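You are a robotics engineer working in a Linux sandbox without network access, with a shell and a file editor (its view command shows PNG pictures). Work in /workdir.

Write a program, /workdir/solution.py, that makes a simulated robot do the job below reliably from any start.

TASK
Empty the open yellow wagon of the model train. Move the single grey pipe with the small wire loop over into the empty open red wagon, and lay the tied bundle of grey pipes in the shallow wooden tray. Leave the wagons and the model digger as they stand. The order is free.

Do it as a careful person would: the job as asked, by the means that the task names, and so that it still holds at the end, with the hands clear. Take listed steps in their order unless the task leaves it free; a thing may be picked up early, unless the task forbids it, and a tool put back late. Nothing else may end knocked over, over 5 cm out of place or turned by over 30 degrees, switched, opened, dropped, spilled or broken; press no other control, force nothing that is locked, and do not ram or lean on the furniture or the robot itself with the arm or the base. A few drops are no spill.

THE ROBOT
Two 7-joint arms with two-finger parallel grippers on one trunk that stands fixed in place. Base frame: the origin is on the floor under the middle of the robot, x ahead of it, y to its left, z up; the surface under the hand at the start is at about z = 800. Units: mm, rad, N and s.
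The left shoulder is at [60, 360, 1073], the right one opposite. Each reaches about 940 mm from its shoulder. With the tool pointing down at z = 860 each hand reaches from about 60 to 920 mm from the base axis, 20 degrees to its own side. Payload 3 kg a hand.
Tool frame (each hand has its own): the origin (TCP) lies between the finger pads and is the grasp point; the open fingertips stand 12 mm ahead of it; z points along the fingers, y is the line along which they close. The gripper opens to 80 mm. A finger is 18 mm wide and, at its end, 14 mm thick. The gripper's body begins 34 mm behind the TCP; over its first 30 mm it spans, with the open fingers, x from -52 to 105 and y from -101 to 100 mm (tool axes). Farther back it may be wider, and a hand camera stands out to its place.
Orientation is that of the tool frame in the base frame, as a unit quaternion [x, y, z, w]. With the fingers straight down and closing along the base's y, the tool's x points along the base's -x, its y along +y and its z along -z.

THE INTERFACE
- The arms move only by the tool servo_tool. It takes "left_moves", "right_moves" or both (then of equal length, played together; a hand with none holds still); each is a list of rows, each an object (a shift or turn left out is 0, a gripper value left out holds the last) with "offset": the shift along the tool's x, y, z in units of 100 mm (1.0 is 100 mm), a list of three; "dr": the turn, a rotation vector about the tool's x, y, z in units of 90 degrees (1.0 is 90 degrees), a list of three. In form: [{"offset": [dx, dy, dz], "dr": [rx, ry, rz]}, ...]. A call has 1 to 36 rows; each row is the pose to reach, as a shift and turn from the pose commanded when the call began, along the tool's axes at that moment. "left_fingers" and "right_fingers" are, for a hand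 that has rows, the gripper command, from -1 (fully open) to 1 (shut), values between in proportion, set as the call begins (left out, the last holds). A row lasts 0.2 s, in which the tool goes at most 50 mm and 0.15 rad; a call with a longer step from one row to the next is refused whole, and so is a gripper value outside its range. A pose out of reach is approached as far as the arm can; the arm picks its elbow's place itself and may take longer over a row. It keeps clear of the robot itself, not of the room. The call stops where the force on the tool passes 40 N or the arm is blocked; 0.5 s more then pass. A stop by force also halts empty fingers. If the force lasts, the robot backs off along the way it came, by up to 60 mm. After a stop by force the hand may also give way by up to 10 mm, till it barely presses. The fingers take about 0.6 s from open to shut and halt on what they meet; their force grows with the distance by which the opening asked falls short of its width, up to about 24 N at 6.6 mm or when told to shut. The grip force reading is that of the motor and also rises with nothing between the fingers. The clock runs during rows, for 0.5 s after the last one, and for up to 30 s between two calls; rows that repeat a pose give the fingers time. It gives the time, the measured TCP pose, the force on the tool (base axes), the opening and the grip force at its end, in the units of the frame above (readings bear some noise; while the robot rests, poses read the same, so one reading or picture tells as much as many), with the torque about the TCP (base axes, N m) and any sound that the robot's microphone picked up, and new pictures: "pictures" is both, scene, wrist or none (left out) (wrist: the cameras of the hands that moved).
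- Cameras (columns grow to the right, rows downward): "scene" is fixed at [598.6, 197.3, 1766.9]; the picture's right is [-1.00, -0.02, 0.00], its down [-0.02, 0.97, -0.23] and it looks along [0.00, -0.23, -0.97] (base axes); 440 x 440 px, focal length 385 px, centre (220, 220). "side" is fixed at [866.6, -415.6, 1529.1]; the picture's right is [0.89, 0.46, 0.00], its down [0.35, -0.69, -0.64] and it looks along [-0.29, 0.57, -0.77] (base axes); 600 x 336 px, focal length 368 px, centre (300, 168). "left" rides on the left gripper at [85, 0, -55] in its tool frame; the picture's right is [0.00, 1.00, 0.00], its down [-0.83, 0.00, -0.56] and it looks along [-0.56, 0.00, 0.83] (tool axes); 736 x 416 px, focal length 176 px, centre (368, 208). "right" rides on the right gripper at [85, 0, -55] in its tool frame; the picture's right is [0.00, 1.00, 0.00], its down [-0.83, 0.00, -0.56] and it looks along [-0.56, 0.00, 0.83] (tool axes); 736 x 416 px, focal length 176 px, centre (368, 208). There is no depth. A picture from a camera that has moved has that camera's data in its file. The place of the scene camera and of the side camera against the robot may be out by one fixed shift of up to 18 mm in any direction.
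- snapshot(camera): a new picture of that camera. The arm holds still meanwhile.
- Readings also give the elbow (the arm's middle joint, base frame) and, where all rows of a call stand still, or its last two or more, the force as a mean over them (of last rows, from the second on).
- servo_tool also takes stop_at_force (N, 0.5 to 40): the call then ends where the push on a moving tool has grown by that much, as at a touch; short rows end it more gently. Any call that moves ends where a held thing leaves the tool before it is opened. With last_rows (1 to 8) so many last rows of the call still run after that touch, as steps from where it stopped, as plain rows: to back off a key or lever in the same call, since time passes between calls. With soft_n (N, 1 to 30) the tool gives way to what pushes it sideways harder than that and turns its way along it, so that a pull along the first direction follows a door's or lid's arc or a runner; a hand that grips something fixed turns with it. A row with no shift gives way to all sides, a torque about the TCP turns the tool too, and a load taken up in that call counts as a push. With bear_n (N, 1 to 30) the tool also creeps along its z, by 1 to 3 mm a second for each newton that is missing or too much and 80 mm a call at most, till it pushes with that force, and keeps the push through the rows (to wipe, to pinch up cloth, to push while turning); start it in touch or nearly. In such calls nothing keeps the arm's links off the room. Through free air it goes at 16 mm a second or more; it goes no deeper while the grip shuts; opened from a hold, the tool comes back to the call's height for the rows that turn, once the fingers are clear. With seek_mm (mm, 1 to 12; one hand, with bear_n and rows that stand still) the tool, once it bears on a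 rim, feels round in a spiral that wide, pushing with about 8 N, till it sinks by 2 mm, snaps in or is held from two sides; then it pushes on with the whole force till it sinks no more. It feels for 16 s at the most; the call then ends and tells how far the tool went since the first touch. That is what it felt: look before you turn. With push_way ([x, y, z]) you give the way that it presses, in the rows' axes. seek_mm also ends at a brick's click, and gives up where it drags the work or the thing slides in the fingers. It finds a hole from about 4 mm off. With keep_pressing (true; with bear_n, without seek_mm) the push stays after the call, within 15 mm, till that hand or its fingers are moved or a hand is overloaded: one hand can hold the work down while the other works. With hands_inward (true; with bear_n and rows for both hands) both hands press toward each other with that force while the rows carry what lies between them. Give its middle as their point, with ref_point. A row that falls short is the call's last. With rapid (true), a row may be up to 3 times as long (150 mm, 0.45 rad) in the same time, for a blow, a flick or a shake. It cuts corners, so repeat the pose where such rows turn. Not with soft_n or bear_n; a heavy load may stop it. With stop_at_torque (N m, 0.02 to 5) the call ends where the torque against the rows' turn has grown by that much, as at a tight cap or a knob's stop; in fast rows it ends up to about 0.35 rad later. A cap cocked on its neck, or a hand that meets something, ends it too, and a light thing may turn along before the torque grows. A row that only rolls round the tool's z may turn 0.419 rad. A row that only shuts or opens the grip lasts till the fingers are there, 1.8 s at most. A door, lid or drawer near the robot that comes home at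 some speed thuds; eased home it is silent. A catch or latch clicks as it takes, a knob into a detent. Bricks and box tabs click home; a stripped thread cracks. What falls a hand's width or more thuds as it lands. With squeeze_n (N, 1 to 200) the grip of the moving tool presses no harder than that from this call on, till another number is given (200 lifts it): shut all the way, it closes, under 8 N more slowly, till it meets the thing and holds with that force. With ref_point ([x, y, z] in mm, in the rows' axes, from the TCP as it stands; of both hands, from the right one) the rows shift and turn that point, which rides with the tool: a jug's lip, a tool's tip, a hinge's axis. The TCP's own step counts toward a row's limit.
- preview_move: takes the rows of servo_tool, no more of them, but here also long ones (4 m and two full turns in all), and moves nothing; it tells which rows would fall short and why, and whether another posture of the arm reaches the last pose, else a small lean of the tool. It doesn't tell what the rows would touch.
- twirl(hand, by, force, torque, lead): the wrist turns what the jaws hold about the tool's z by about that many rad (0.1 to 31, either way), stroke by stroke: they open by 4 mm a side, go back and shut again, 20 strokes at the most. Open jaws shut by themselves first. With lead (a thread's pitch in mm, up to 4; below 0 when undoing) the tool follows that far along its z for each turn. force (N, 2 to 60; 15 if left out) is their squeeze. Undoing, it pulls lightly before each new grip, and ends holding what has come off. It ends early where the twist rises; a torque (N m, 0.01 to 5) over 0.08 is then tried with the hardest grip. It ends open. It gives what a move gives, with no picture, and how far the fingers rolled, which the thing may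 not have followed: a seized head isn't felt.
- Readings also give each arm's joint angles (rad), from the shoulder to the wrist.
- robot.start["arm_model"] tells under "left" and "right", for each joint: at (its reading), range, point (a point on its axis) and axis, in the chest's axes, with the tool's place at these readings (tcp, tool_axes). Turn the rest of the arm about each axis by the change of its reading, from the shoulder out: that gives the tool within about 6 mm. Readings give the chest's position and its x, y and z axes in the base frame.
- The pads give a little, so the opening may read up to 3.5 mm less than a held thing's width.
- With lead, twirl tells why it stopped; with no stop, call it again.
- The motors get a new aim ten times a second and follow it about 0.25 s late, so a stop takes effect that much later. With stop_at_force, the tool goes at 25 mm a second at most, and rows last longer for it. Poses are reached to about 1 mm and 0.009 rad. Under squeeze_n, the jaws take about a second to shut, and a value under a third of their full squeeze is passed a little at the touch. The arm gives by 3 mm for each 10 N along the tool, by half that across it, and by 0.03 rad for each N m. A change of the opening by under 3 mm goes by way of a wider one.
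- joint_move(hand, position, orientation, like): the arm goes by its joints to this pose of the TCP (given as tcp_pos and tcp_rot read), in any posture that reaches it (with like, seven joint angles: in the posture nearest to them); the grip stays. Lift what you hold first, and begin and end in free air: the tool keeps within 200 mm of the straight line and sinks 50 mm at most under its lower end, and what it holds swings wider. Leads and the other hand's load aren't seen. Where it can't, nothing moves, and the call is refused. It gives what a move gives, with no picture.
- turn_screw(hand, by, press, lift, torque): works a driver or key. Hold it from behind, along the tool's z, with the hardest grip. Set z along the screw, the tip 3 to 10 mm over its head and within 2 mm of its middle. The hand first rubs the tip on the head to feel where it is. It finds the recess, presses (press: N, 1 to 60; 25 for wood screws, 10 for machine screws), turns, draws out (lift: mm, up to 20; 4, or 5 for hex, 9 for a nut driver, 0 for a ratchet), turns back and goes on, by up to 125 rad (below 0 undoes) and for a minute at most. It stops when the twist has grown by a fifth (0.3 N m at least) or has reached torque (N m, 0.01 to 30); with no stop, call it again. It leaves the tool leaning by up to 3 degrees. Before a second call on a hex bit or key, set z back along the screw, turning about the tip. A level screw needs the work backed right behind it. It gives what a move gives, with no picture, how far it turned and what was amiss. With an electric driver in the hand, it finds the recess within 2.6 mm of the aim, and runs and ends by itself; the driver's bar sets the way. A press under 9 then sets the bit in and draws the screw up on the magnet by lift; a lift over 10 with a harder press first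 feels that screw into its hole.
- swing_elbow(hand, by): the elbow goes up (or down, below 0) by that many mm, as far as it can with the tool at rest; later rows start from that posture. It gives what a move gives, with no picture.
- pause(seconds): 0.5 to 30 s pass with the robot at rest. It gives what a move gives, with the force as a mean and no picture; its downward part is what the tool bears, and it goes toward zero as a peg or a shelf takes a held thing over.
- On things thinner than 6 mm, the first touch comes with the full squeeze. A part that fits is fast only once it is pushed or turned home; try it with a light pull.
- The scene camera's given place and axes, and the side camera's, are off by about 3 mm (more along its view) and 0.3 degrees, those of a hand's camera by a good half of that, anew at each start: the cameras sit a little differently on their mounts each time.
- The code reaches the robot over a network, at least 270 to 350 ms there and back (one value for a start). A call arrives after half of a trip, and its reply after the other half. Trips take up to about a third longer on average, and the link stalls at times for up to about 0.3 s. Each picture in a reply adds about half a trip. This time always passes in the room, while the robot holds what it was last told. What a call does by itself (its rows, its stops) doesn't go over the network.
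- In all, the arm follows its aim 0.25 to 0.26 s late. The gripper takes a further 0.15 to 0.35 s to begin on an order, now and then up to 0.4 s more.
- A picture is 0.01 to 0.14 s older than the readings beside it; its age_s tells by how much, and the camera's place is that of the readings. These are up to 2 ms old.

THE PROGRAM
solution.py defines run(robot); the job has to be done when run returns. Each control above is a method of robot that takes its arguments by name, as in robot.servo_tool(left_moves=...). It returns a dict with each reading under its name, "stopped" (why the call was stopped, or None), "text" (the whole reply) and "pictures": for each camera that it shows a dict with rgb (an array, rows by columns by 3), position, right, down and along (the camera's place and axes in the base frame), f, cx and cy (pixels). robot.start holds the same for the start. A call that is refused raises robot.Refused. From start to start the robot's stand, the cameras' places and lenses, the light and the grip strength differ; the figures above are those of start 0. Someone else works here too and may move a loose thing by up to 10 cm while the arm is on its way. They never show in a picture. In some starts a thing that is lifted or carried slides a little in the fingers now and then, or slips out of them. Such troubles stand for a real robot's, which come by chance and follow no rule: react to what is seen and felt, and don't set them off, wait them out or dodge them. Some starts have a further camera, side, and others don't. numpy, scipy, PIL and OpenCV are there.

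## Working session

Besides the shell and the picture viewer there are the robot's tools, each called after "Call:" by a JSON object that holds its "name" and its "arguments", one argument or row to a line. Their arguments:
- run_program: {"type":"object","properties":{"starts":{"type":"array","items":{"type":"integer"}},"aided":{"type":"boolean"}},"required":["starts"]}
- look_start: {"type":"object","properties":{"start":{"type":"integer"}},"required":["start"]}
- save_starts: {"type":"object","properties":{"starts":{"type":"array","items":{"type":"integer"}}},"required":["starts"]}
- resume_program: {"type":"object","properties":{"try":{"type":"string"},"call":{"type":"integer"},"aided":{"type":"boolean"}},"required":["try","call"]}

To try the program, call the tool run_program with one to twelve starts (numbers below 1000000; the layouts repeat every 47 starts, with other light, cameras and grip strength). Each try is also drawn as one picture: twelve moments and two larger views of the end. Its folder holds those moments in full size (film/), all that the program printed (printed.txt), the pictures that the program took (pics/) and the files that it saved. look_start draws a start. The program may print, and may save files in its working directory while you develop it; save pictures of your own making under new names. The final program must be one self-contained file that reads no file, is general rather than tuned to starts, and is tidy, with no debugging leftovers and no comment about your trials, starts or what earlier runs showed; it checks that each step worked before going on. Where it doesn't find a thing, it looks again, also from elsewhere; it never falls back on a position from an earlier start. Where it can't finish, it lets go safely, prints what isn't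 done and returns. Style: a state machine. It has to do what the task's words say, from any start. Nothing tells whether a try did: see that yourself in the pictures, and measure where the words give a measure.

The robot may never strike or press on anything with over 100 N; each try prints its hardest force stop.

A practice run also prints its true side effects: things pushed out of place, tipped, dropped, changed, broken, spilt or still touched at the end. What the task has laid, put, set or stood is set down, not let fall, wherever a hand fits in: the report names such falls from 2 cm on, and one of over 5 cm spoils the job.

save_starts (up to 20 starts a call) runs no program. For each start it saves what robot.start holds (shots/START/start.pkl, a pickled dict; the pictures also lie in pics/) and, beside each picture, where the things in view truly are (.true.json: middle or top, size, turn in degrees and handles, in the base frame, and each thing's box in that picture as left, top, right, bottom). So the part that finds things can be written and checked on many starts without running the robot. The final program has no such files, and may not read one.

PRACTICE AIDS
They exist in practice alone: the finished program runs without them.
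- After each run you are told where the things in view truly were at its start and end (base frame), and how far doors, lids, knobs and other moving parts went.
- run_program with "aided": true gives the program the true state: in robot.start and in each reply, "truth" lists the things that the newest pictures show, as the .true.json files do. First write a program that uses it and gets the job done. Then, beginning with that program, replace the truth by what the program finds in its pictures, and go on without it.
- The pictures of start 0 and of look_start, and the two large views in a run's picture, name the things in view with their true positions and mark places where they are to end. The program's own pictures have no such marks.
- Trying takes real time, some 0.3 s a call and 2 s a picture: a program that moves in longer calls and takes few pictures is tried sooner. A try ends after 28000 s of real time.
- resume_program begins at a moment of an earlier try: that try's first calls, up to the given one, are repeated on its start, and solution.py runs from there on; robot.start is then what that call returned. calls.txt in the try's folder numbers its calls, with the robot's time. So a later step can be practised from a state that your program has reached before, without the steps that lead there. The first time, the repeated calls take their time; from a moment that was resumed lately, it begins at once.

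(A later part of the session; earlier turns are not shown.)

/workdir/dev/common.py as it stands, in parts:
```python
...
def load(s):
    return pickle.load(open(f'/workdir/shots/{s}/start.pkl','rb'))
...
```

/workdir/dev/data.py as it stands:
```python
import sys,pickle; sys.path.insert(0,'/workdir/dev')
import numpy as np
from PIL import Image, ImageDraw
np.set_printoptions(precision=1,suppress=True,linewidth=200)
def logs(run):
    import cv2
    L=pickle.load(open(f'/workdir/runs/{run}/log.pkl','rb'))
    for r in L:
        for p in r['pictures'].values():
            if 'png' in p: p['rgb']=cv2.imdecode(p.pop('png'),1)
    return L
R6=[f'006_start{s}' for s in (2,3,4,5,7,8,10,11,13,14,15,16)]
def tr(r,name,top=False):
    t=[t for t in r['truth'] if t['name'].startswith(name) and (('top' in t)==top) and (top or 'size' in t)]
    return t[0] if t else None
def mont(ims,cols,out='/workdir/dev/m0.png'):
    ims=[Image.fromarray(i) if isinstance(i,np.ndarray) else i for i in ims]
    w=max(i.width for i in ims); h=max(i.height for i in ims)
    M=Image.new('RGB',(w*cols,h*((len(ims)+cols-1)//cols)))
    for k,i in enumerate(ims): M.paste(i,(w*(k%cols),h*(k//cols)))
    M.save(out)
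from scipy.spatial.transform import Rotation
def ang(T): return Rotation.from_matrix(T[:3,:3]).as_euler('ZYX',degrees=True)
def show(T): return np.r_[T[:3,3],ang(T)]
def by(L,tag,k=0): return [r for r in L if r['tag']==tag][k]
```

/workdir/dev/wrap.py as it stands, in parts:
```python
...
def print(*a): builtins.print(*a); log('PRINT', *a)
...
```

```bash
cd /workdir/dev && python3 summ.py 023; for s in 45 46 47 48 49; do echo == $s; awk '/DROP/{p=1} p' ../runs/023_start$s/out.txt | grep "DROP\|TRUTH tied\|TRUTH yellow\|find_load\|plan_pull\|GRASP\|^PULL\|^GRIP\|JOINT" | cut -c1-110 | awk '/TRUTH tied/{c++; if(c>2) next} !/TRUTH tied/{c=0} {print}' | head -22; grep -o "tw-\?[0-9.]*" ../runs/023_start$s/out.txt | sort -u | tail -1; done; awk '/^PULL/{p=1} p{print; if(++n>14) exit}' ../runs/023_start47/out.txt | cut -c1-170
```

```text
023_start45 Su Sc |b: L A G c2 REC L2 |p: L A G c7 D L |b: L A G c6 D L |p: L W 
    load 1.24 1.13 1.03 1.17 0.94 1.01 1.16 0.95 | roll 0 0 | sag 1.0 | cloud 3320 | [84 0 6 0 14 180] spot [11 8] 
023_start46 Su Sc |b: L A G c2 REC L |p: L A G c7 D L |b: L A PULL L A G c7 D L |p: L W 
    load 1.35 0.96 1.17 0.98 0.97 1.06 1.18 0.98 | roll 0 0 | sag 1.5 | cloud 3044 | [84 1.6 7.3 0 0 168 ] spot [0 0] 
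023_start47 Su Sc |b: L A G c2 REC L |p: L A G c7 D L |b: L A PULL L A G c7 D L |p: L W 
    load 1.30 0.99 1.35 1.15 1.00 1.05 1.25 1.17 | roll 0 0 | sag 1.5 | cloud 3186 | [60 0.6 6 0 0 174 ] spot [0 0]  [0 0.6 6 0 0 174 ] spot [0 0] 
023_start48 Su Sc |b: L A G c2 REC L |p: L A G c7 D L |b: L A PULL L A G c7 D L |p: L W 
    load 1.23 0.80 1.19 1.00 0.84 0.91 1.11 0.98 | roll 0 0 | sag 2.0 | cloud 2782 | [0 1.6 7.3 0 0 168 ] spot [0 0] 
023_start49 Su Sc |b: L A G c2 REC L |p: L A G c7 D L |b: L A PULL L A G c7 D L |p: L W 
    load 1.31 0.92 1.24 1.01 0.92 1.01 1.19 1.01 | roll 0 0 | sag 0.5 | cloud 3211 | [-40 1.6 7.3 0 0 168 ] spot [0 0]  [0 0.6 6 0 0 174 ] spot [0 0] 
== 45
   DROP 14 [633.7 135.9 921.7  90.4   0.  180. ]
      TRUTH tied bundle of pipes [633.0, 136.0, 906.0] -90.0 1
      TRUTH tied bundle of pipes [505.0, 115.0, 820.0] -84.0 0
    find_load [508.  115.8 832.4 -83.9  -1.5  -1.6] 1.13 1.13 1.13 1.13 0.93 0.92
    find_load [505.5 115.4 831.9 -84.4  -1.1  -1.4] 1.03 1.03 1.03 1.02 0.85 0.53
    find_load [713.1 194.3 862.3 -90.1  -0.7   0. ] 1.17 1.17 1.17 1.17 1.17 1.11
    plan_pull None
   GRASP [ 84.   0.   6.   0.  14. 180.] spot [11.  8.] way cost 6.2 [713.2 278.8 912.6] [713.2 278.5 886. ] [
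GRIP looped pipe
    find_load [ 687.3 -117.5  861.   -90.1   -0.1    0. ] 0.94 0.94 0.88 0.88 0.88 0.75
    find_load [505.5 114.8 831.6 -84.3  -1.   -0.4] 1.01 1.01 1.01 0.52 0.52 0.52
   GRASP [  0.   0.   6.   0.   0. 180.] spot [0. 0.] way cost 0.0 [505.8 115.8 881.7] [505.6 115.3 853.3] [50
GRIP tied bundle
      TRUTH tied bundle of pipes [505.0, 115.0, 862.0] -84.0 0
      TRUTH tied bundle of pipes [489.0, 78.0, 860.0] -86.0 2
    find_load [ 450.4 -147.8  835.8  -90.2   -1.4   -0.4] 1.16 1.15 1.15 1.10 0.97 0.75
    find_load [ 687.4 -117.6  861.1  -90.    -0.3   -0. ] 0.95 0.95 0.89 0.89 0.89 0.75
tw0.4
== 46
   DROP 22 [574.5 113.  922.3  84.1   0.  180. ]
      TRUTH tied bundle of pipes [573.0, 113.0, 907.0] -96.0 1
      TRUTH tied bundle of pipes [563.0, 114.0, 820.0] -82.0 0
    find_load [563.3 115.3 834.2 -82.1  -0.9  -0.4] 0.96 0.96 0.96 0.82 0.50 0.49
    find_load [662.9 195.3 861.8 -90.1  -0.7   0. ] 1.17 1.17 1.17 1.17 1.10 1.10
   GRASP [ 78.   0.   6.   0.  14. 180.] spot [11.  8.] way cost 4.3 [663.1 273.9 912.7] [663.1 273.6 886.1] [
GRIP looped pipe
    find_load [ 636.  -116.   861.   -90.4   -1.     0. ] 0.98 0.90 0.90 0.79 0.54 0.53
    find_load [562.8 114.9 831.7 -82.5  -1.5  -2.3] 0.97 0.97 0.97 0.51 0.48 0.46
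    plan_pull (array([ 576.3,  146.9,  847. , -172.5,   15. , -180. ]), array([-44.6,  -5.9,   0. ]))
   GRASP [ 84.    1.6   7.3   0.    0.  168. ] spot [0. 0.] way cost 19.0 [552.1 199.5 881. ] [551.  198.6 851
PULL_CLEAR tied bundle
      TRUTH tied bundle of pipes [528.0, 105.0, 820.0] -65.0 0
  97 JOINT t228.9 [ 451.3  149.8 1100.   179.9    0.2  180. ] o79.8 g0.0 F[0.3, -0.2, 1.6] tw0.2 
    find_load [527.5 105.9 830.6 -65.   -1.    4.7] 1.06 1.06 1.05 0.53 0.53 0.53
   GRASP [  0.   0.   6.   0.   0. 180.] spot [0. 0.] way cost 0.0 [523.3 105.  880.5] [525.6 105.5 852.2] [52
GRIP tied bundle
      TRUTH tied bundle of pipes [527.0, 104.0, 906.0] -65.0 0
      TRUTH tied bundle of pipes [495.0, 79.0, 905.0] -71.0 4
    find_load [ 394.5 -147.8  835.8  -90.6   -0.8    1.3] 1.18 1.18 1.18 1.18 1.00 0.78
    find_load [ 635.9 -115.8  861.2  -90.5   -0.9   -0. ] 0.98 0.98 0.89 0.89 0.89 0.77
tw1.3
== 47
   DROP 30 [666.2 176.6 921.1  93.6   0.  180. ]
      TRUTH tied bundle of pipes [666.0, 172.0, 903.0] -86.0 1
      TRUTH tied bundle of pipes [658.0, 175.0, 820.0] -80.0 0
  47 JOINT t96.0 [ 448.8  150.6 1099.8  179.8    0.2  179.9] o79.5 g0.1 F[0.3, 0.0, -0.1] tw-1.6 
    find_load [658.1 177.4 833.6 -80.   -1.9  -0.5] 0.99 0.99 0.63 0.58 0.55 0.54
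  53 JOINT t114.3 [ 449.   149.  1099.8 -179.8    0.  -180. ] o79.5 g0.1 F[-1.1, -0.2, 0.0] tw-1.6 
  59 JOINT t128.8 [ 449.9  150.3 1100.5  179.8    0.1  180. ] o79.5 g0.0 F[0.8, 0.5, 0.2] tw-1.6 
    find_load [763.1 246.1 863.  -90.2  -0.9  -0. ] 1.35 1.35 1.25 1.25 1.25 1.25
   GRASP [ 78.   0.   6.   0.  14. 180.] spot [11.  8.] way cost 5.1 [763.3 324.6 912.7] [763.3 324.4 886.1] [
GRIP looped pipe
  93 JOINT t196.0 [ 449.4  149.4 1101.8  180.    -0.2 -179.8] o79.6 g0.1 F[-0.4, 0.1, 0.2] tw-1.5 
    find_load [735.9 -65.2 863.2 -90.4  -0.1   0. ] 1.15 1.15 1.15 1.06 1.06 1.01
  99 JOINT t214.4 [ 452.3  152.7 1097.8  179.8    0.  -179.7] o79.6 g0.0 F[0.0, 0.1, -0.7] tw-1.6 
    find_load [657.7 177.4 832.5 -80.2  -1.8  -1.5] 1.00 1.00 1.00 0.53 0.49 0.49
    plan_pull (array([ 675. ,  180.4,  847.3, -170.2,   15. ,  180. ]), array([-44.3,  -7.6,   0. ]))
   GRASP [ 60.    0.6   6.    0.    0.  174. ] spot [0. 0.] way cost 9.0 [647.9 238.2 879.4] [647.3 237.2 851.
PULL_CLEAR tied bundle
      TRUTH tied bundle of pipes [618.0, 166.0, 820.0] -78.0 0
    find_load [617.1 168.4 833.5 -78.8  -1.1  -0.7] 1.05 0.61 0.55 0.52 0.50 0.45
   GRASP [  0.    0.6   6.    0.    0.  174. ] spot [0. 0.] way cost 3.5 [616.9 169.3 882.3] [616.7 168.7 853.
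GRIP tied bundle
      TRUTH tied bundle of pipes [619.0, 165.0, 862.0] -79.0 0
tw-4.7
== 48
   DROP 38 [659.7 148.7 921.9  91.3   0.  180. ]
      TRUTH tied bundle of pipes [660.0, 149.0, 908.0] -89.0 1
      TRUTH tied bundle of pipes [660.0, 146.0, 820.0] -89.0 0
    find_load [659.2 145.3 833.2 -89.3  -3.9  -3.7] 0.80 0.64 0.64 0.63 0.63 0.63
    find_load [763.1 194.  862.5 -89.7  -1.1  -0. ] 1.19 1.19 1.19 1.19 1.14 1.14
   GRASP [ 78.   0.   6.   0.  14. 180.] spot [11.  8.] way cost 4.5 [762.6 272.5 912.7] [762.6 272.2 886.1] [
GRIP looped pipe
    find_load [ 734.4 -119.7  861.3  -89.8   -0.3    0. ] 1.00 1.00 0.94 0.94 0.94 0.94
    find_load [659.1 145.7 833.2 -88.6  -1.4  -1.2] 0.84 0.84 0.82 0.67 0.53 0.48
    plan_pull (array([ 676.6,  146.1,  848.3, -178.6,   15. , -180. ]), array([-45. ,  -1.1,   0. ]))
   GRASP [  0.    1.6   7.3   0.    0.  168. ] spot [0. 0.] way cost 15.4 [658.6 147.  883.7] [658.  146.2 853
PULL_CLEAR tied bundle
      TRUTH tied bundle of pipes [617.0, 144.0, 820.0] -90.0 0
    find_load [616.5 144.1 834.3 -89.7  -0.6   4.6] 0.91 0.91 0.46 0.46 0.44 0.44
   GRASP [  0.   0.   6.   0.   0. 180.] spot [0. 0.] way cost 0.0 [612.5 144.6 883.3] [614.7 144.3 855. ] [61
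GRIP tied bundle
      TRUTH tied bundle of pipes [617.0, 144.0, 858.0] -90.0 0
      TRUTH tied bundle of pipes [589.0, 113.0, 857.0] -90.0 5
    find_load [ 498.2 -150.8  835.9  -89.1   -2.    -0.9] 1.11 1.11 1.10 1.05 0.90 0.75
    find_load [ 734.2 -120.2  861.3  -89.6    0.     0. ] 0.98 0.98 0.98 0.95 0.93 0.93
tw0.7
== 49
   DROP 46 [551.3 200.1 920.5  91.3   0.  180. ]
      TRUTH tied bundle of pipes [551.0, 201.0, 903.0] -89.0 1
      TRUTH tied bundle of pipes [560.0, 203.0, 820.0] -92.0 0
    find_load [559.4 202.8 834.9 -92.3  -0.5   0.2] 0.92 0.65 0.65 0.64 0.62 0.56
    find_load [663.2 243.4 863.1 -90.2  -0.9   0. ] 1.24 1.24 1.24 1.24 1.15 1.15
   GRASP [ 78.   0.   6.   0.  14. 180.] spot [11.  8.] way cost 5.2 [663.4 321.9 912.7] [663.4 321.6 886.1] [
GRIP looped pipe
    find_load [637.  -68.9 862.8 -89.9  -0.3  -0. ] 1.01 0.94 0.94 0.81 0.81 0.55
    find_load [560.1 202.7 832.5 -92.4  -1.8  -1.1] 0.92 0.92 0.58 0.44 0.44 0.43
    plan_pull (array([577.7, 202. , 847.9, 177.6,  15. , 180. ]), array([-45. ,   1.9,  -0. ]))
   GRASP [-40.    1.6   7.3   0.    0.  168. ] spot [0. 0.] way cost 14.7 [557.9 164.4 884.5] [557.3 163.5 854
PULL_CLEAR tied bundle
      TRUTH tied bundle of pipes [518.0, 205.0, 820.0] -91.0 0
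  98 JOINT t226.8 [ 447.7  148.9 1100.1  179.7    0.5  179.8] o79.8 g0.1 F[0.6, -1.5, 0.2] tw-0.3 
    find_load [518.3 204.6 832.9 -90.6  -1.7  -2. ] 1.01 1.01 0.49 0.49 0.48 0.41
   GRASP [  0.    0.6   6.    0.    0.  174. ] spot [0. 0.] way cost 3.5 [519.5 206.1 882.2] [518.5 205.3 853.
GRIP tied bundle
      TRUTH tied bundle of pipes [517.0, 205.0, 863.0] -91.0 0
      TRUTH tied bundle of pipes [494.0, 171.0, 860.0] -90.0 2
    find_load [ 401.  -100.4  836.5  -89.9   -1.2   -0.2] 1.19 1.19 1.19 1.19 1.02 0.77
    find_load [637.1 -68.8 862.6 -89.9  -0.3   0. ] 1.01 0.94 0.94 0.94 0.81 0.81
tw1.3
PULL_CLEAR tied bundle
  104 move t239.0 [ 679.9  182.   894.2 -170.4   15.  -179.7] o0.0 g18.8 F[-0.4, 0.3, -0.2] tw-0.7 
  105 moveG t241.3 [ 673.3  179.2  864.3 -170.    15.1  179.8] o0.0 g18.9 F[-0.4, 0.9, -0.1] tw-0.6 
  106 moveG t242.5 [ 674.4  180.3  862.5 -170.5   15.1  179.8] o0.0 g19.2 F[-0.6, 0.1, 0.3] tw-0.6 
  107 moveG t245.7 [ 676.   179.8  847.4 -169.8   15.  -179.7] o0.0 g18.7 F[-0.4, -0.3, 0.4] tw-0.5 
  108 moveG t249.1 [ 631.7  171.6  846.1 -169.8   15.  -179.7] o0.0 g18.9 F[-0.3, 0.4, -0.9] tw-0.5 
      TRUTH tied bundle of pipes [618.0, 166.0, 820.0] -78.0 0
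  109 move t250.8 [ 618.7  170.1  890.3 -169.8   15.  -179.7] o0.0 g18.5 F[-0.5, 0.9, -0.2] tw-0.6 
CHOOSE tied bundle
   KNOWN yel[743.8 230.6 -90.2] red[744.6 -74.7 -90.4] woo[500.6 -98.  -89.8] tie[657.7 177.4 830.4 -80.2  -1.8  -1.5] loo[735.9 -65.2 862.5 -90.4  -0.6   0. ]
LOCATE tied bundle
  110 move t254.7 [ 620.7  173.3  964.5   99.7   -0.1 -179.8] o79.9 g0.1 F[0.1, -0.3, 0.7] tw-1.6 
  111 look t255.7 [ 620.7  173.3  964.6   99.7   -0.1 -179.8] o79.9 g0.0 F[0.0, -1.3, -0.3] tw-1.6 
  112 move t257.3 [695.2 184.8 966.3  99.6   0.1 179.9] o79.9 g0.0 F[0.0, 0.0, 0.4] tw-1.3 
  113 look t258.3 [695.3 184.4 966.6  99.6   0.1 179.8] o79.9 g0.0 F[0.2, 0.1, -0.3] tw-1.3 
```

```bash
cd /workdir/dev && grep -h -A1 JOINT ../runs/023_start4[679]/out.txt | cut -c1-330; cat > t26.py <<'E'
from data import *
L=logs(sys.argv[1])
for r in L: print(r['n'],r['tag'],np.round(r['left_tcp_pos']),r['left_joint angles'],np.round(r['left_elbow']))
E
python3 t26.py 023_start47; python3 - <<'E'
import pickle,glob
for f in sorted(glob.glob('/workdir/shots/*/start.pkl'))[:24]:
    s=pickle.load(open(f,'rb')); print(f.split('/')[-2],s['left_tcp_pos'],s['left_joint angles'],s['left_elbow'])
E
```

```text
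  97 JOINT t228.9 [ 451.3  149.8 1100.   179.9    0.2  180. ] o79.8 g0.0 F[0.3, -0.2, 1.6] tw0.2 
    joints [0.337, -0.34, 0.143, 2.354, 0.051, 1.121, 0.449] time: 228.9 | left_tcp_pos: [451.3, 149.8, 1100.0] | left_tcp_rot: [0.001, 1.0, 0.0, 0.002] | left_ft_force: [0.3, -0.2, 1.6] | left_ft_torque: [0.01, 0.02, 0.04] | left_opening: 79.8 | left_finger_force: 0.0 | lef
--
  19 JOINT t40.6 [ 450.5  149.8 1098.5  179.8   -0.2 -179.7] o79.8 g0.1 F[-0.7, 0.1, -0.5] tw-1.6 
    joints [-0.609, -0.621, 0.951, 2.327, 0.529, 1.257, 0.058] time: 40.6 | left_tcp_pos: [450.5, 149.8, 1098.5] | left_tcp_rot: [0.002, 1.0, -0.003, -0.002] | left_ft_force: [-0.7, 0.1, -0.5] | left_ft_torque: [0.0, 0.02, 0.05] | left_opening: 79.8 | left_finger_force: 0.1 | 
--
  25 JOINT t53.2 [ 450.   146.3 1099.7  180.     0.1  180. ] o79.8 g0.0 F[0.4, 0.8, 0.1] tw-1.6 
    joints [-0.614, -0.63, 0.962, 2.321, 0.531, 1.26, 0.066] time: 53.2 | left_tcp_pos: [450.0, 146.3, 1099.7] | left_tcp_rot: [0.0, 1.0, 0.0, 0.001] | left_ft_force: [0.4, 0.8, 0.1] | left_ft_torque: [-0.02, 0.0, 0.0] | left_opening: 79.8 | left_finger_force: 0.0 | left_joi
--
  47 JOINT t96.0 [ 448.8  150.6 1099.8  179.8    0.2  179.9] o79.5 g0.1 F[0.3, 0.0, -0.1] tw-1.6 
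    joints [-0.611, -0.639, 0.951, 2.332, 0.532, 1.26, 0.054] time: 96.0 | left_tcp_pos: [448.8, 150.6, 1099.8] | left_tcp_rot: [0.002, 1.0, 0.001, 0.002] | left_ft_force: [0.3, 0.0, -0.1] | left_ft_torque: [0.0, -0.04, 0.02] | left_opening: 79.5 | left_finger_force: 0.1 | le
--
  53 JOINT t114.3 [ 449.   149.  1099.8 -179.8    0.  -180. ] o79.5 g0.1 F[-1.1, -0.2, 0.0] tw-1.6 
    joints [-0.604, -0.627, 0.949, 2.328, 0.525, 1.257, 0.068] time: 114.3 | left_tcp_pos: [449.0, 149.0, 1099.8] | left_tcp_rot: [-0.002, 1.0, 0.0, 0.0] | left_ft_force: [-1.1, -0.2, 0.0] | left_ft_torque: [-0.01, 0.0, 0.03] | left_opening: 79.5 | left_finger_force: 0.1 | lef
--
  59 JOINT t128.8 [ 449.9  150.3 1100.5  179.8    0.1  180. ] o79.5 g0.0 F[0.8, 0.5, 0.2] tw-1.6 
    joints [-0.611, -0.632, 0.951, 2.327, 0.529, 1.26, 0.058] time: 128.8 | left_tcp_pos: [449.9, 150.3, 1100.5] | left_tcp_rot: [0.002, 1.0, 0.0, 0.001] | left_ft_force: [0.8, 0.5, 0.2] | left_ft_torque: [-0.02, -0.01, -0.04] | left_opening: 79.5 | left_finger_force: 0.0 | l
--
  93 JOINT t196.0 [ 449.4  149.4 1101.8  180.    -0.2 -179.8] o79.6 g0.1 F[-0.4, 0.1, 0.2] tw-1.5 
    joints [-0.599, -0.618, 0.941, 2.323, 0.518, 1.264, 0.07] time: 196.0 | left_tcp_pos: [449.4, 149.4, 1101.8] | left_tcp_rot: [0.0, 1.0, -0.002, -0.002] | left_ft_force: [-0.4, 0.1, 0.2] | left_ft_torque: [0.02, 0.0, 0.03] | left_opening: 79.6 | left_finger_force: 0.1 | le
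--
  99 JOINT t214.4 [ 452.3  152.7 1097.8  179.8    0.  -179.7] o79.6 g0.0 F[0.0, 0.1, -0.7] tw-1.6 
    joints [-0.618, -0.623, 0.953, 2.33, 0.531, 1.251, 0.049] time: 214.4 | left_tcp_pos: [452.3, 152.7, 1097.8] | left_tcp_rot: [0.002, 1.0, -0.003, 0.0] | left_ft_force: [0.0, 0.1, -0.7] | left_ft_torque: [-0.02, -0.01, 0.02] | left_opening: 79.6 | left_finger_force: 0.0 | 
--
  98 JOINT t226.8 [ 447.7  148.9 1100.1  179.7    0.5  179.8] o79.8 g0.1 F[0.6, -1.5, 0.2] tw-0.3 
    joints [0.089, -0.374, 0.377, 2.361, 0.141, 1.129, 0.375] time: 226.8 | left_tcp_pos: [447.7, 148.9, 1100.1] | left_tcp_rot: [0.003, 1.0, 0.002, 0.004] | left_ft_force: [0.6, -1.5, 0.2] | left_ft_torque: [0.02, 0.0, 0.02] | left_opening: 79.8 | left_finger_force: 0.1 | le
3 survey [ 449.  151. 1099.] [-0.489, -0.55, 0.864, 2.34, 0.438, 1.213, 0.133] [ -14.  251. 1368.]
5 scan [ 545.  -78. 1060.] [-1.194, -0.548, 1.852, 1.958, 0.351, 0.707, 0.539] [  66.  158. 1331.]
7 scan [ 549.  -19. 1059.] [-1.082, -0.463, 1.71, 2.114, 0.314, 0.625, 0.48] [  60.  188. 1352.]
9 scan [ 550.   30. 1060.] [-0.96, -0.407, 1.545, 2.225, 0.286, 0.574, 0.424] [  59.  211. 1368.]
11 scan [ 550.   82. 1060.] [-0.808, -0.387, 1.335, 2.332, 0.291, 0.532, 0.333] [  50.  230. 1374.]
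13 scan [ 551.  131. 1062.] [-0.703, -0.389, 1.161, 2.41, 0.326, 0.51, 0.222] [  41.  240. 1377.]
15 scan [ 551.  181. 1059.] [-0.63, -0.389, 1.011, 2.475, 0.368, 0.494, 0.098] [  35.  256. 1383.]
17 scan [ 551.  234. 1062.] [-0.586, -0.408, 0.874, 2.531, 0.401, 0.48, -0.024] [  30.  261. 1383.]
21 choose [460. -99. 938.] [-1.464, -0.515, 2.248, 1.955, 0.501, 0.909, -1.04] [ 102.  153. 1323.]
23 choose [536. -97. 938.] [-1.681, -0.649, 2.32, 1.733, 0.552, 1.004, -1.134] [ 149.  132. 1291.]
27 locate [705. 231. 987.] [-0.62, 0.653, 0.998, 1.702, -0.6, 1.124, -1.025] [ 287.  437. 1297.]
29 locate [778. 229. 987.] [-0.394, 0.852, 0.876, 1.297, -0.649, 1.285, -1.093] [ 338.  406. 1242.]
31 approach [730. 238. 932.] [-0.555, 0.787, 0.922, 1.627, -0.668, 1.07, -1.019] [ 316.  441. 1261.]
39 carry [725. 236. 921.] [-0.545, 0.778, 0.899, 1.653, -0.67, 1.044, -1.018] [ 318.  438. 1260.]
44 carry [666. 177. 920.] [-0.541, 0.674, 0.946, 1.85, -0.66, 0.965, -0.81] [ 296.  423. 1292.]
49 locate [ 627.  176. 1048.] [-0.67, 0.318, 1.073, 1.909, -0.314, 1.098, -0.977] [ 210.  388. 1362.]
51 locate [ 706.  179. 1049.] [-0.454, 0.572, 0.92, 1.567, -0.475, 1.237, -0.967] [ 281.  392. 1310.]
55 choose [609. -76. 988.] [-1.859, -0.712, 2.325, 1.484, 0.545, 1.182, -1.189] [ 188.  138. 1277.]
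57 choose [774.  55. 987.] [-2.363, -1.0, 2.386, 0.934, 0.623, 1.395, -1.384] [ 313.  194. 1193.]
61 locate [704. 230. 986.] [-0.604, 0.639, 0.974, 1.703, -0.579, 1.117, -1.03] [ 287.  432. 1300.]
63 locate [782. 234. 987.] [-0.387, 0.848, 0.855, 1.29, -0.632, 1.278, -1.112] [ 336.  406. 1243.]
65 approach [766. 323. 915.] [-0.71, 0.925, 0.948, 1.522, -0.541, 1.031, -1.286] [ 315.  494. 1225.]
75 carry [751. 324. 901.] [-0.749, 0.916, 0.956, 1.599, -0.548, 0.986, -1.279] [ 310.  502. 1225.]
77 carry [748. 285. 902.] [-0.728, 0.937, 0.983, 1.611, -0.506, 0.953, -1.264] [ 315.  497. 1224.]
79 carry [743. 223. 904.] [-0.658, 0.946, 0.997, 1.627, -0.518, 0.908, -1.176] [ 326.  478. 1220.]
81 carry [738. 164. 903.] [-0.552, 0.948, 0.977, 1.607, -0.522, 0.887, -1.103] [ 337.  448. 1221.]
83 carry [738.  99. 901.] [-0.384, 0.967, 0.925, 1.511, -0.538, 0.906, -1.002] [ 351.  405. 1211.]
85 carry [736.  36. 902.] [-0.237, 1.014, 0.906, 1.395, -0.583, 0.946, -0.916] [ 362.  370. 1197.]
87 carry [737.  13. 901.] [-0.162, 1.035, 0.883, 1.318, -0.588, 0.986, -0.892] [ 364.  346. 1188.]
95 locate [610. -63. 997.] [-1.855, -0.686, 2.311, 1.506, 0.527, 1.189, -1.208] [ 186.  141. 1283.]
97 locate [772.  54. 998.] [-2.365, -0.99, 2.384, 0.918, 0.616, 1.417, -1.384] [ 311.  192. 1195.]
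101 locate [619. 172. 966.] [-0.648, 0.456, 1.047, 2.016, -0.494, 0.944, -0.74] [ 243.  411. 1337.]
103 locate [694. 183. 965.] [-0.487, 0.644, 0.911, 1.716, -0.567, 1.073, -0.785] [ 294.  409. 1296.]
111 locate [621. 173. 965.] [-0.613, 0.443, 1.004, 2.009, -0.463, 0.941, -0.771] [ 245.  403. 1339.]
113 locate [695. 184. 967.] [-0.468, 0.623, 0.88, 1.719, -0.543, 1.058, -0.808] [ 292.  406. 1301.]
115 approach [616. 168. 879.] [-0.487, 0.541, 0.834, 2.105, -0.693, 0.682, -0.567] [ 273.  408. 1313.]
124 carry [618. 168. 878.] [-0.492, 0.546, 0.836, 2.105, -0.709, 0.675, -0.559] [ 273.  407. 1312.]
126 carry [587. 140. 877.] [-0.447, 0.508, 0.85, 2.159, -0.723, 0.674, -0.515] [ 270.  390. 1321.]
128 carry [543.  95. 876.] [-0.398, 0.463, 0.887, 2.243, -0.737, 0.621, -0.464] [ 257.  372. 1332.]
130 carry [499.  54. 879.] [-0.368, 0.44, 0.958, 2.293, -0.745, 0.621, -0.421] [ 251.  361. 1338.]
132 carry [500. -14. 873.] [-0.159, 0.557, 0.881, 2.129, -0.791, 0.71, -0.319] [ 278.  331. 1315.]
134 carry [500. -76. 876.] [0.007, 0.646, 0.84, 1.965, -0.799, 0.796, -0.253] [ 296.  294. 1292.]
136 carry [ 500. -100.  878.] [0.066, 0.684, 0.827, 1.894, -0.794, 0.831, -0.243] [ 300.  285. 1280.]
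142 locate [462. -98. 969.] [-0.094, 0.541, 1.052, 1.922, -0.559, 1.012, -0.367] [ 263.  306. 1325.]
144 locate [543. -96. 971.] [-0.016, 0.672, 0.944, 1.684, -0.597, 1.101, -0.464] [ 296.  298. 1292.]
146 locate [607. -64. 995.] [-0.037, 0.726, 0.927, 1.518, -0.606, 1.204, -0.588] [ 307.  304. 1275.]
148 locate [776.  56. 997.] [0.04, 1.018, 0.777, 0.878, -0.646, 1.438, -0.965] [ 359.  289. 1190.]
0 [546.4, 330.1, 1060.4] [-0.014, -0.168, 0.072, 2.288, 0.014, 1.019, 0.051] [89.0, 356.1, 1398.0]
1 [356.7, 657.1, 1009.0] [-0.798, -0.304, 0.012, 2.571, 0.005, 0.874, -0.791] [52.0, 347.1, 1401.4]
10 [555.1, 239.3, 1037.6] [0.112, -0.077, 0.126, 2.25, 0.012, 0.969, 0.23] [116.0, 346.0, 1394.0]
11 [569.7, 218.1, 1069.5] [0.178, -0.052, 0.093, 2.135, 0.005, 1.058, 0.267] [123.2, 341.5, 1393.0]
12 [599.3, 315.5, 1060.5] [0.077, -0.009, 0.005, 2.108, 0.0, 1.042, 0.082] [138.8, 351.4, 1390.2]
13 [589.8, 248.1, 1035.7] [0.129, 0.017, 0.079, 2.142, -0.002, 0.983, 0.209] [147.0, 342.2, 1386.2]
14 [493.0, 312.8, 1032.1] [0.047, -0.29, 0.059, 2.492, 0.021, 0.939, 0.093] [45.7, 357.6, 1401.9]
15 [610.3, 290.9, 1072.2] [0.056, 0.021, 0.07, 2.04, -0.002, 1.08, 0.126] [147.1, 346.1, 1387.0]
16 [551.2, 206.8, 1039.0] [0.206, -0.063, 0.096, 2.231, 0.007, 0.974, 0.297] [118.5, 342.8, 1394.2]
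17 [582.4, 259.6, 1046.2] [0.136, -0.021, 0.052, 2.161, 0.002, 1.002, 0.188] [133.9, 347.6, 1393.1]
18 [608.5, 304.4, 1064.7] [0.101, 0.017, 0.0, 2.065, 0.0, 1.059, 0.101] [149.9, 350.8, 1388.8]
19 [518.5, 215.5, 1071.1] [0.185, -0.199, 0.115, 2.292, 0.026, 1.045, 0.284] [77.0, 349.2, 1400.2]
2 [328.5, 683.0, 1029.6] [-0.883, -0.335, 0.005, 2.543, 0.002, 0.934, -0.88] [43.9, 340.1, 1399.9]
20 [588.9, 298.7, 1022.6] [0.079, 0.009, 0.037, 2.19, 0.0, 0.942, 0.115] [144.1, 347.4, 1389.6]
21 [485.3, 240.0, 1111.1] [0.129, -0.353, 0.133, 2.337, 0.051, 1.155, 0.234] [27.5, 353.5, 1397.4]
22 [485.2, 239.0, 1049.3] [0.12, -0.295, 0.15, 2.447, 0.052, 0.988, 0.236] [45.2, 348.5, 1399.6]
23 [548.6, 249.5, 1045.2] [0.112, -0.11, 0.108, 2.267, 0.014, 0.984, 0.211] [105.8, 345.2, 1393.8]
24 [612.8, 284.1, 1013.2] [0.087, 0.093, 0.049, 2.11, -0.005, 0.941, 0.14] [170.4, 346.0, 1380.3]
25 [547.3, 197.3, 1033.4] [0.213, -0.059, 0.108, 2.241, 0.007, 0.96, 0.316] [119.1, 338.5, 1394.3]
26 [479.2, 252.1, 1084.2] [0.103, -0.361, 0.138, 2.414, 0.054, 1.086, 0.206] [23.7, 351.9, 1401.4]
27 [533.3, 364.8, 1015.7] [-0.014, -0.152, 0.003, 2.396, 0.0, 0.897, -0.01] [91.8, 360.3, 1397.0]
28 [560.1, 225.9, 1096.9] [0.15, -0.108, 0.108, 2.128, 0.012, 1.122, 0.251] [105.3, 343.8, 1396.7]
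29 [628.7, 259.5, 1067.9] [0.115, 0.091, 0.061, 1.962, -0.007, 1.087, 0.18] [171.3, 339.3, 1379.7]
3 [607.0, 294.6, 1035.3] [0.063, 0.047, 0.058, 2.108, -0.003, 0.988, 0.12] [155.7, 346.3, 1386.7]
```

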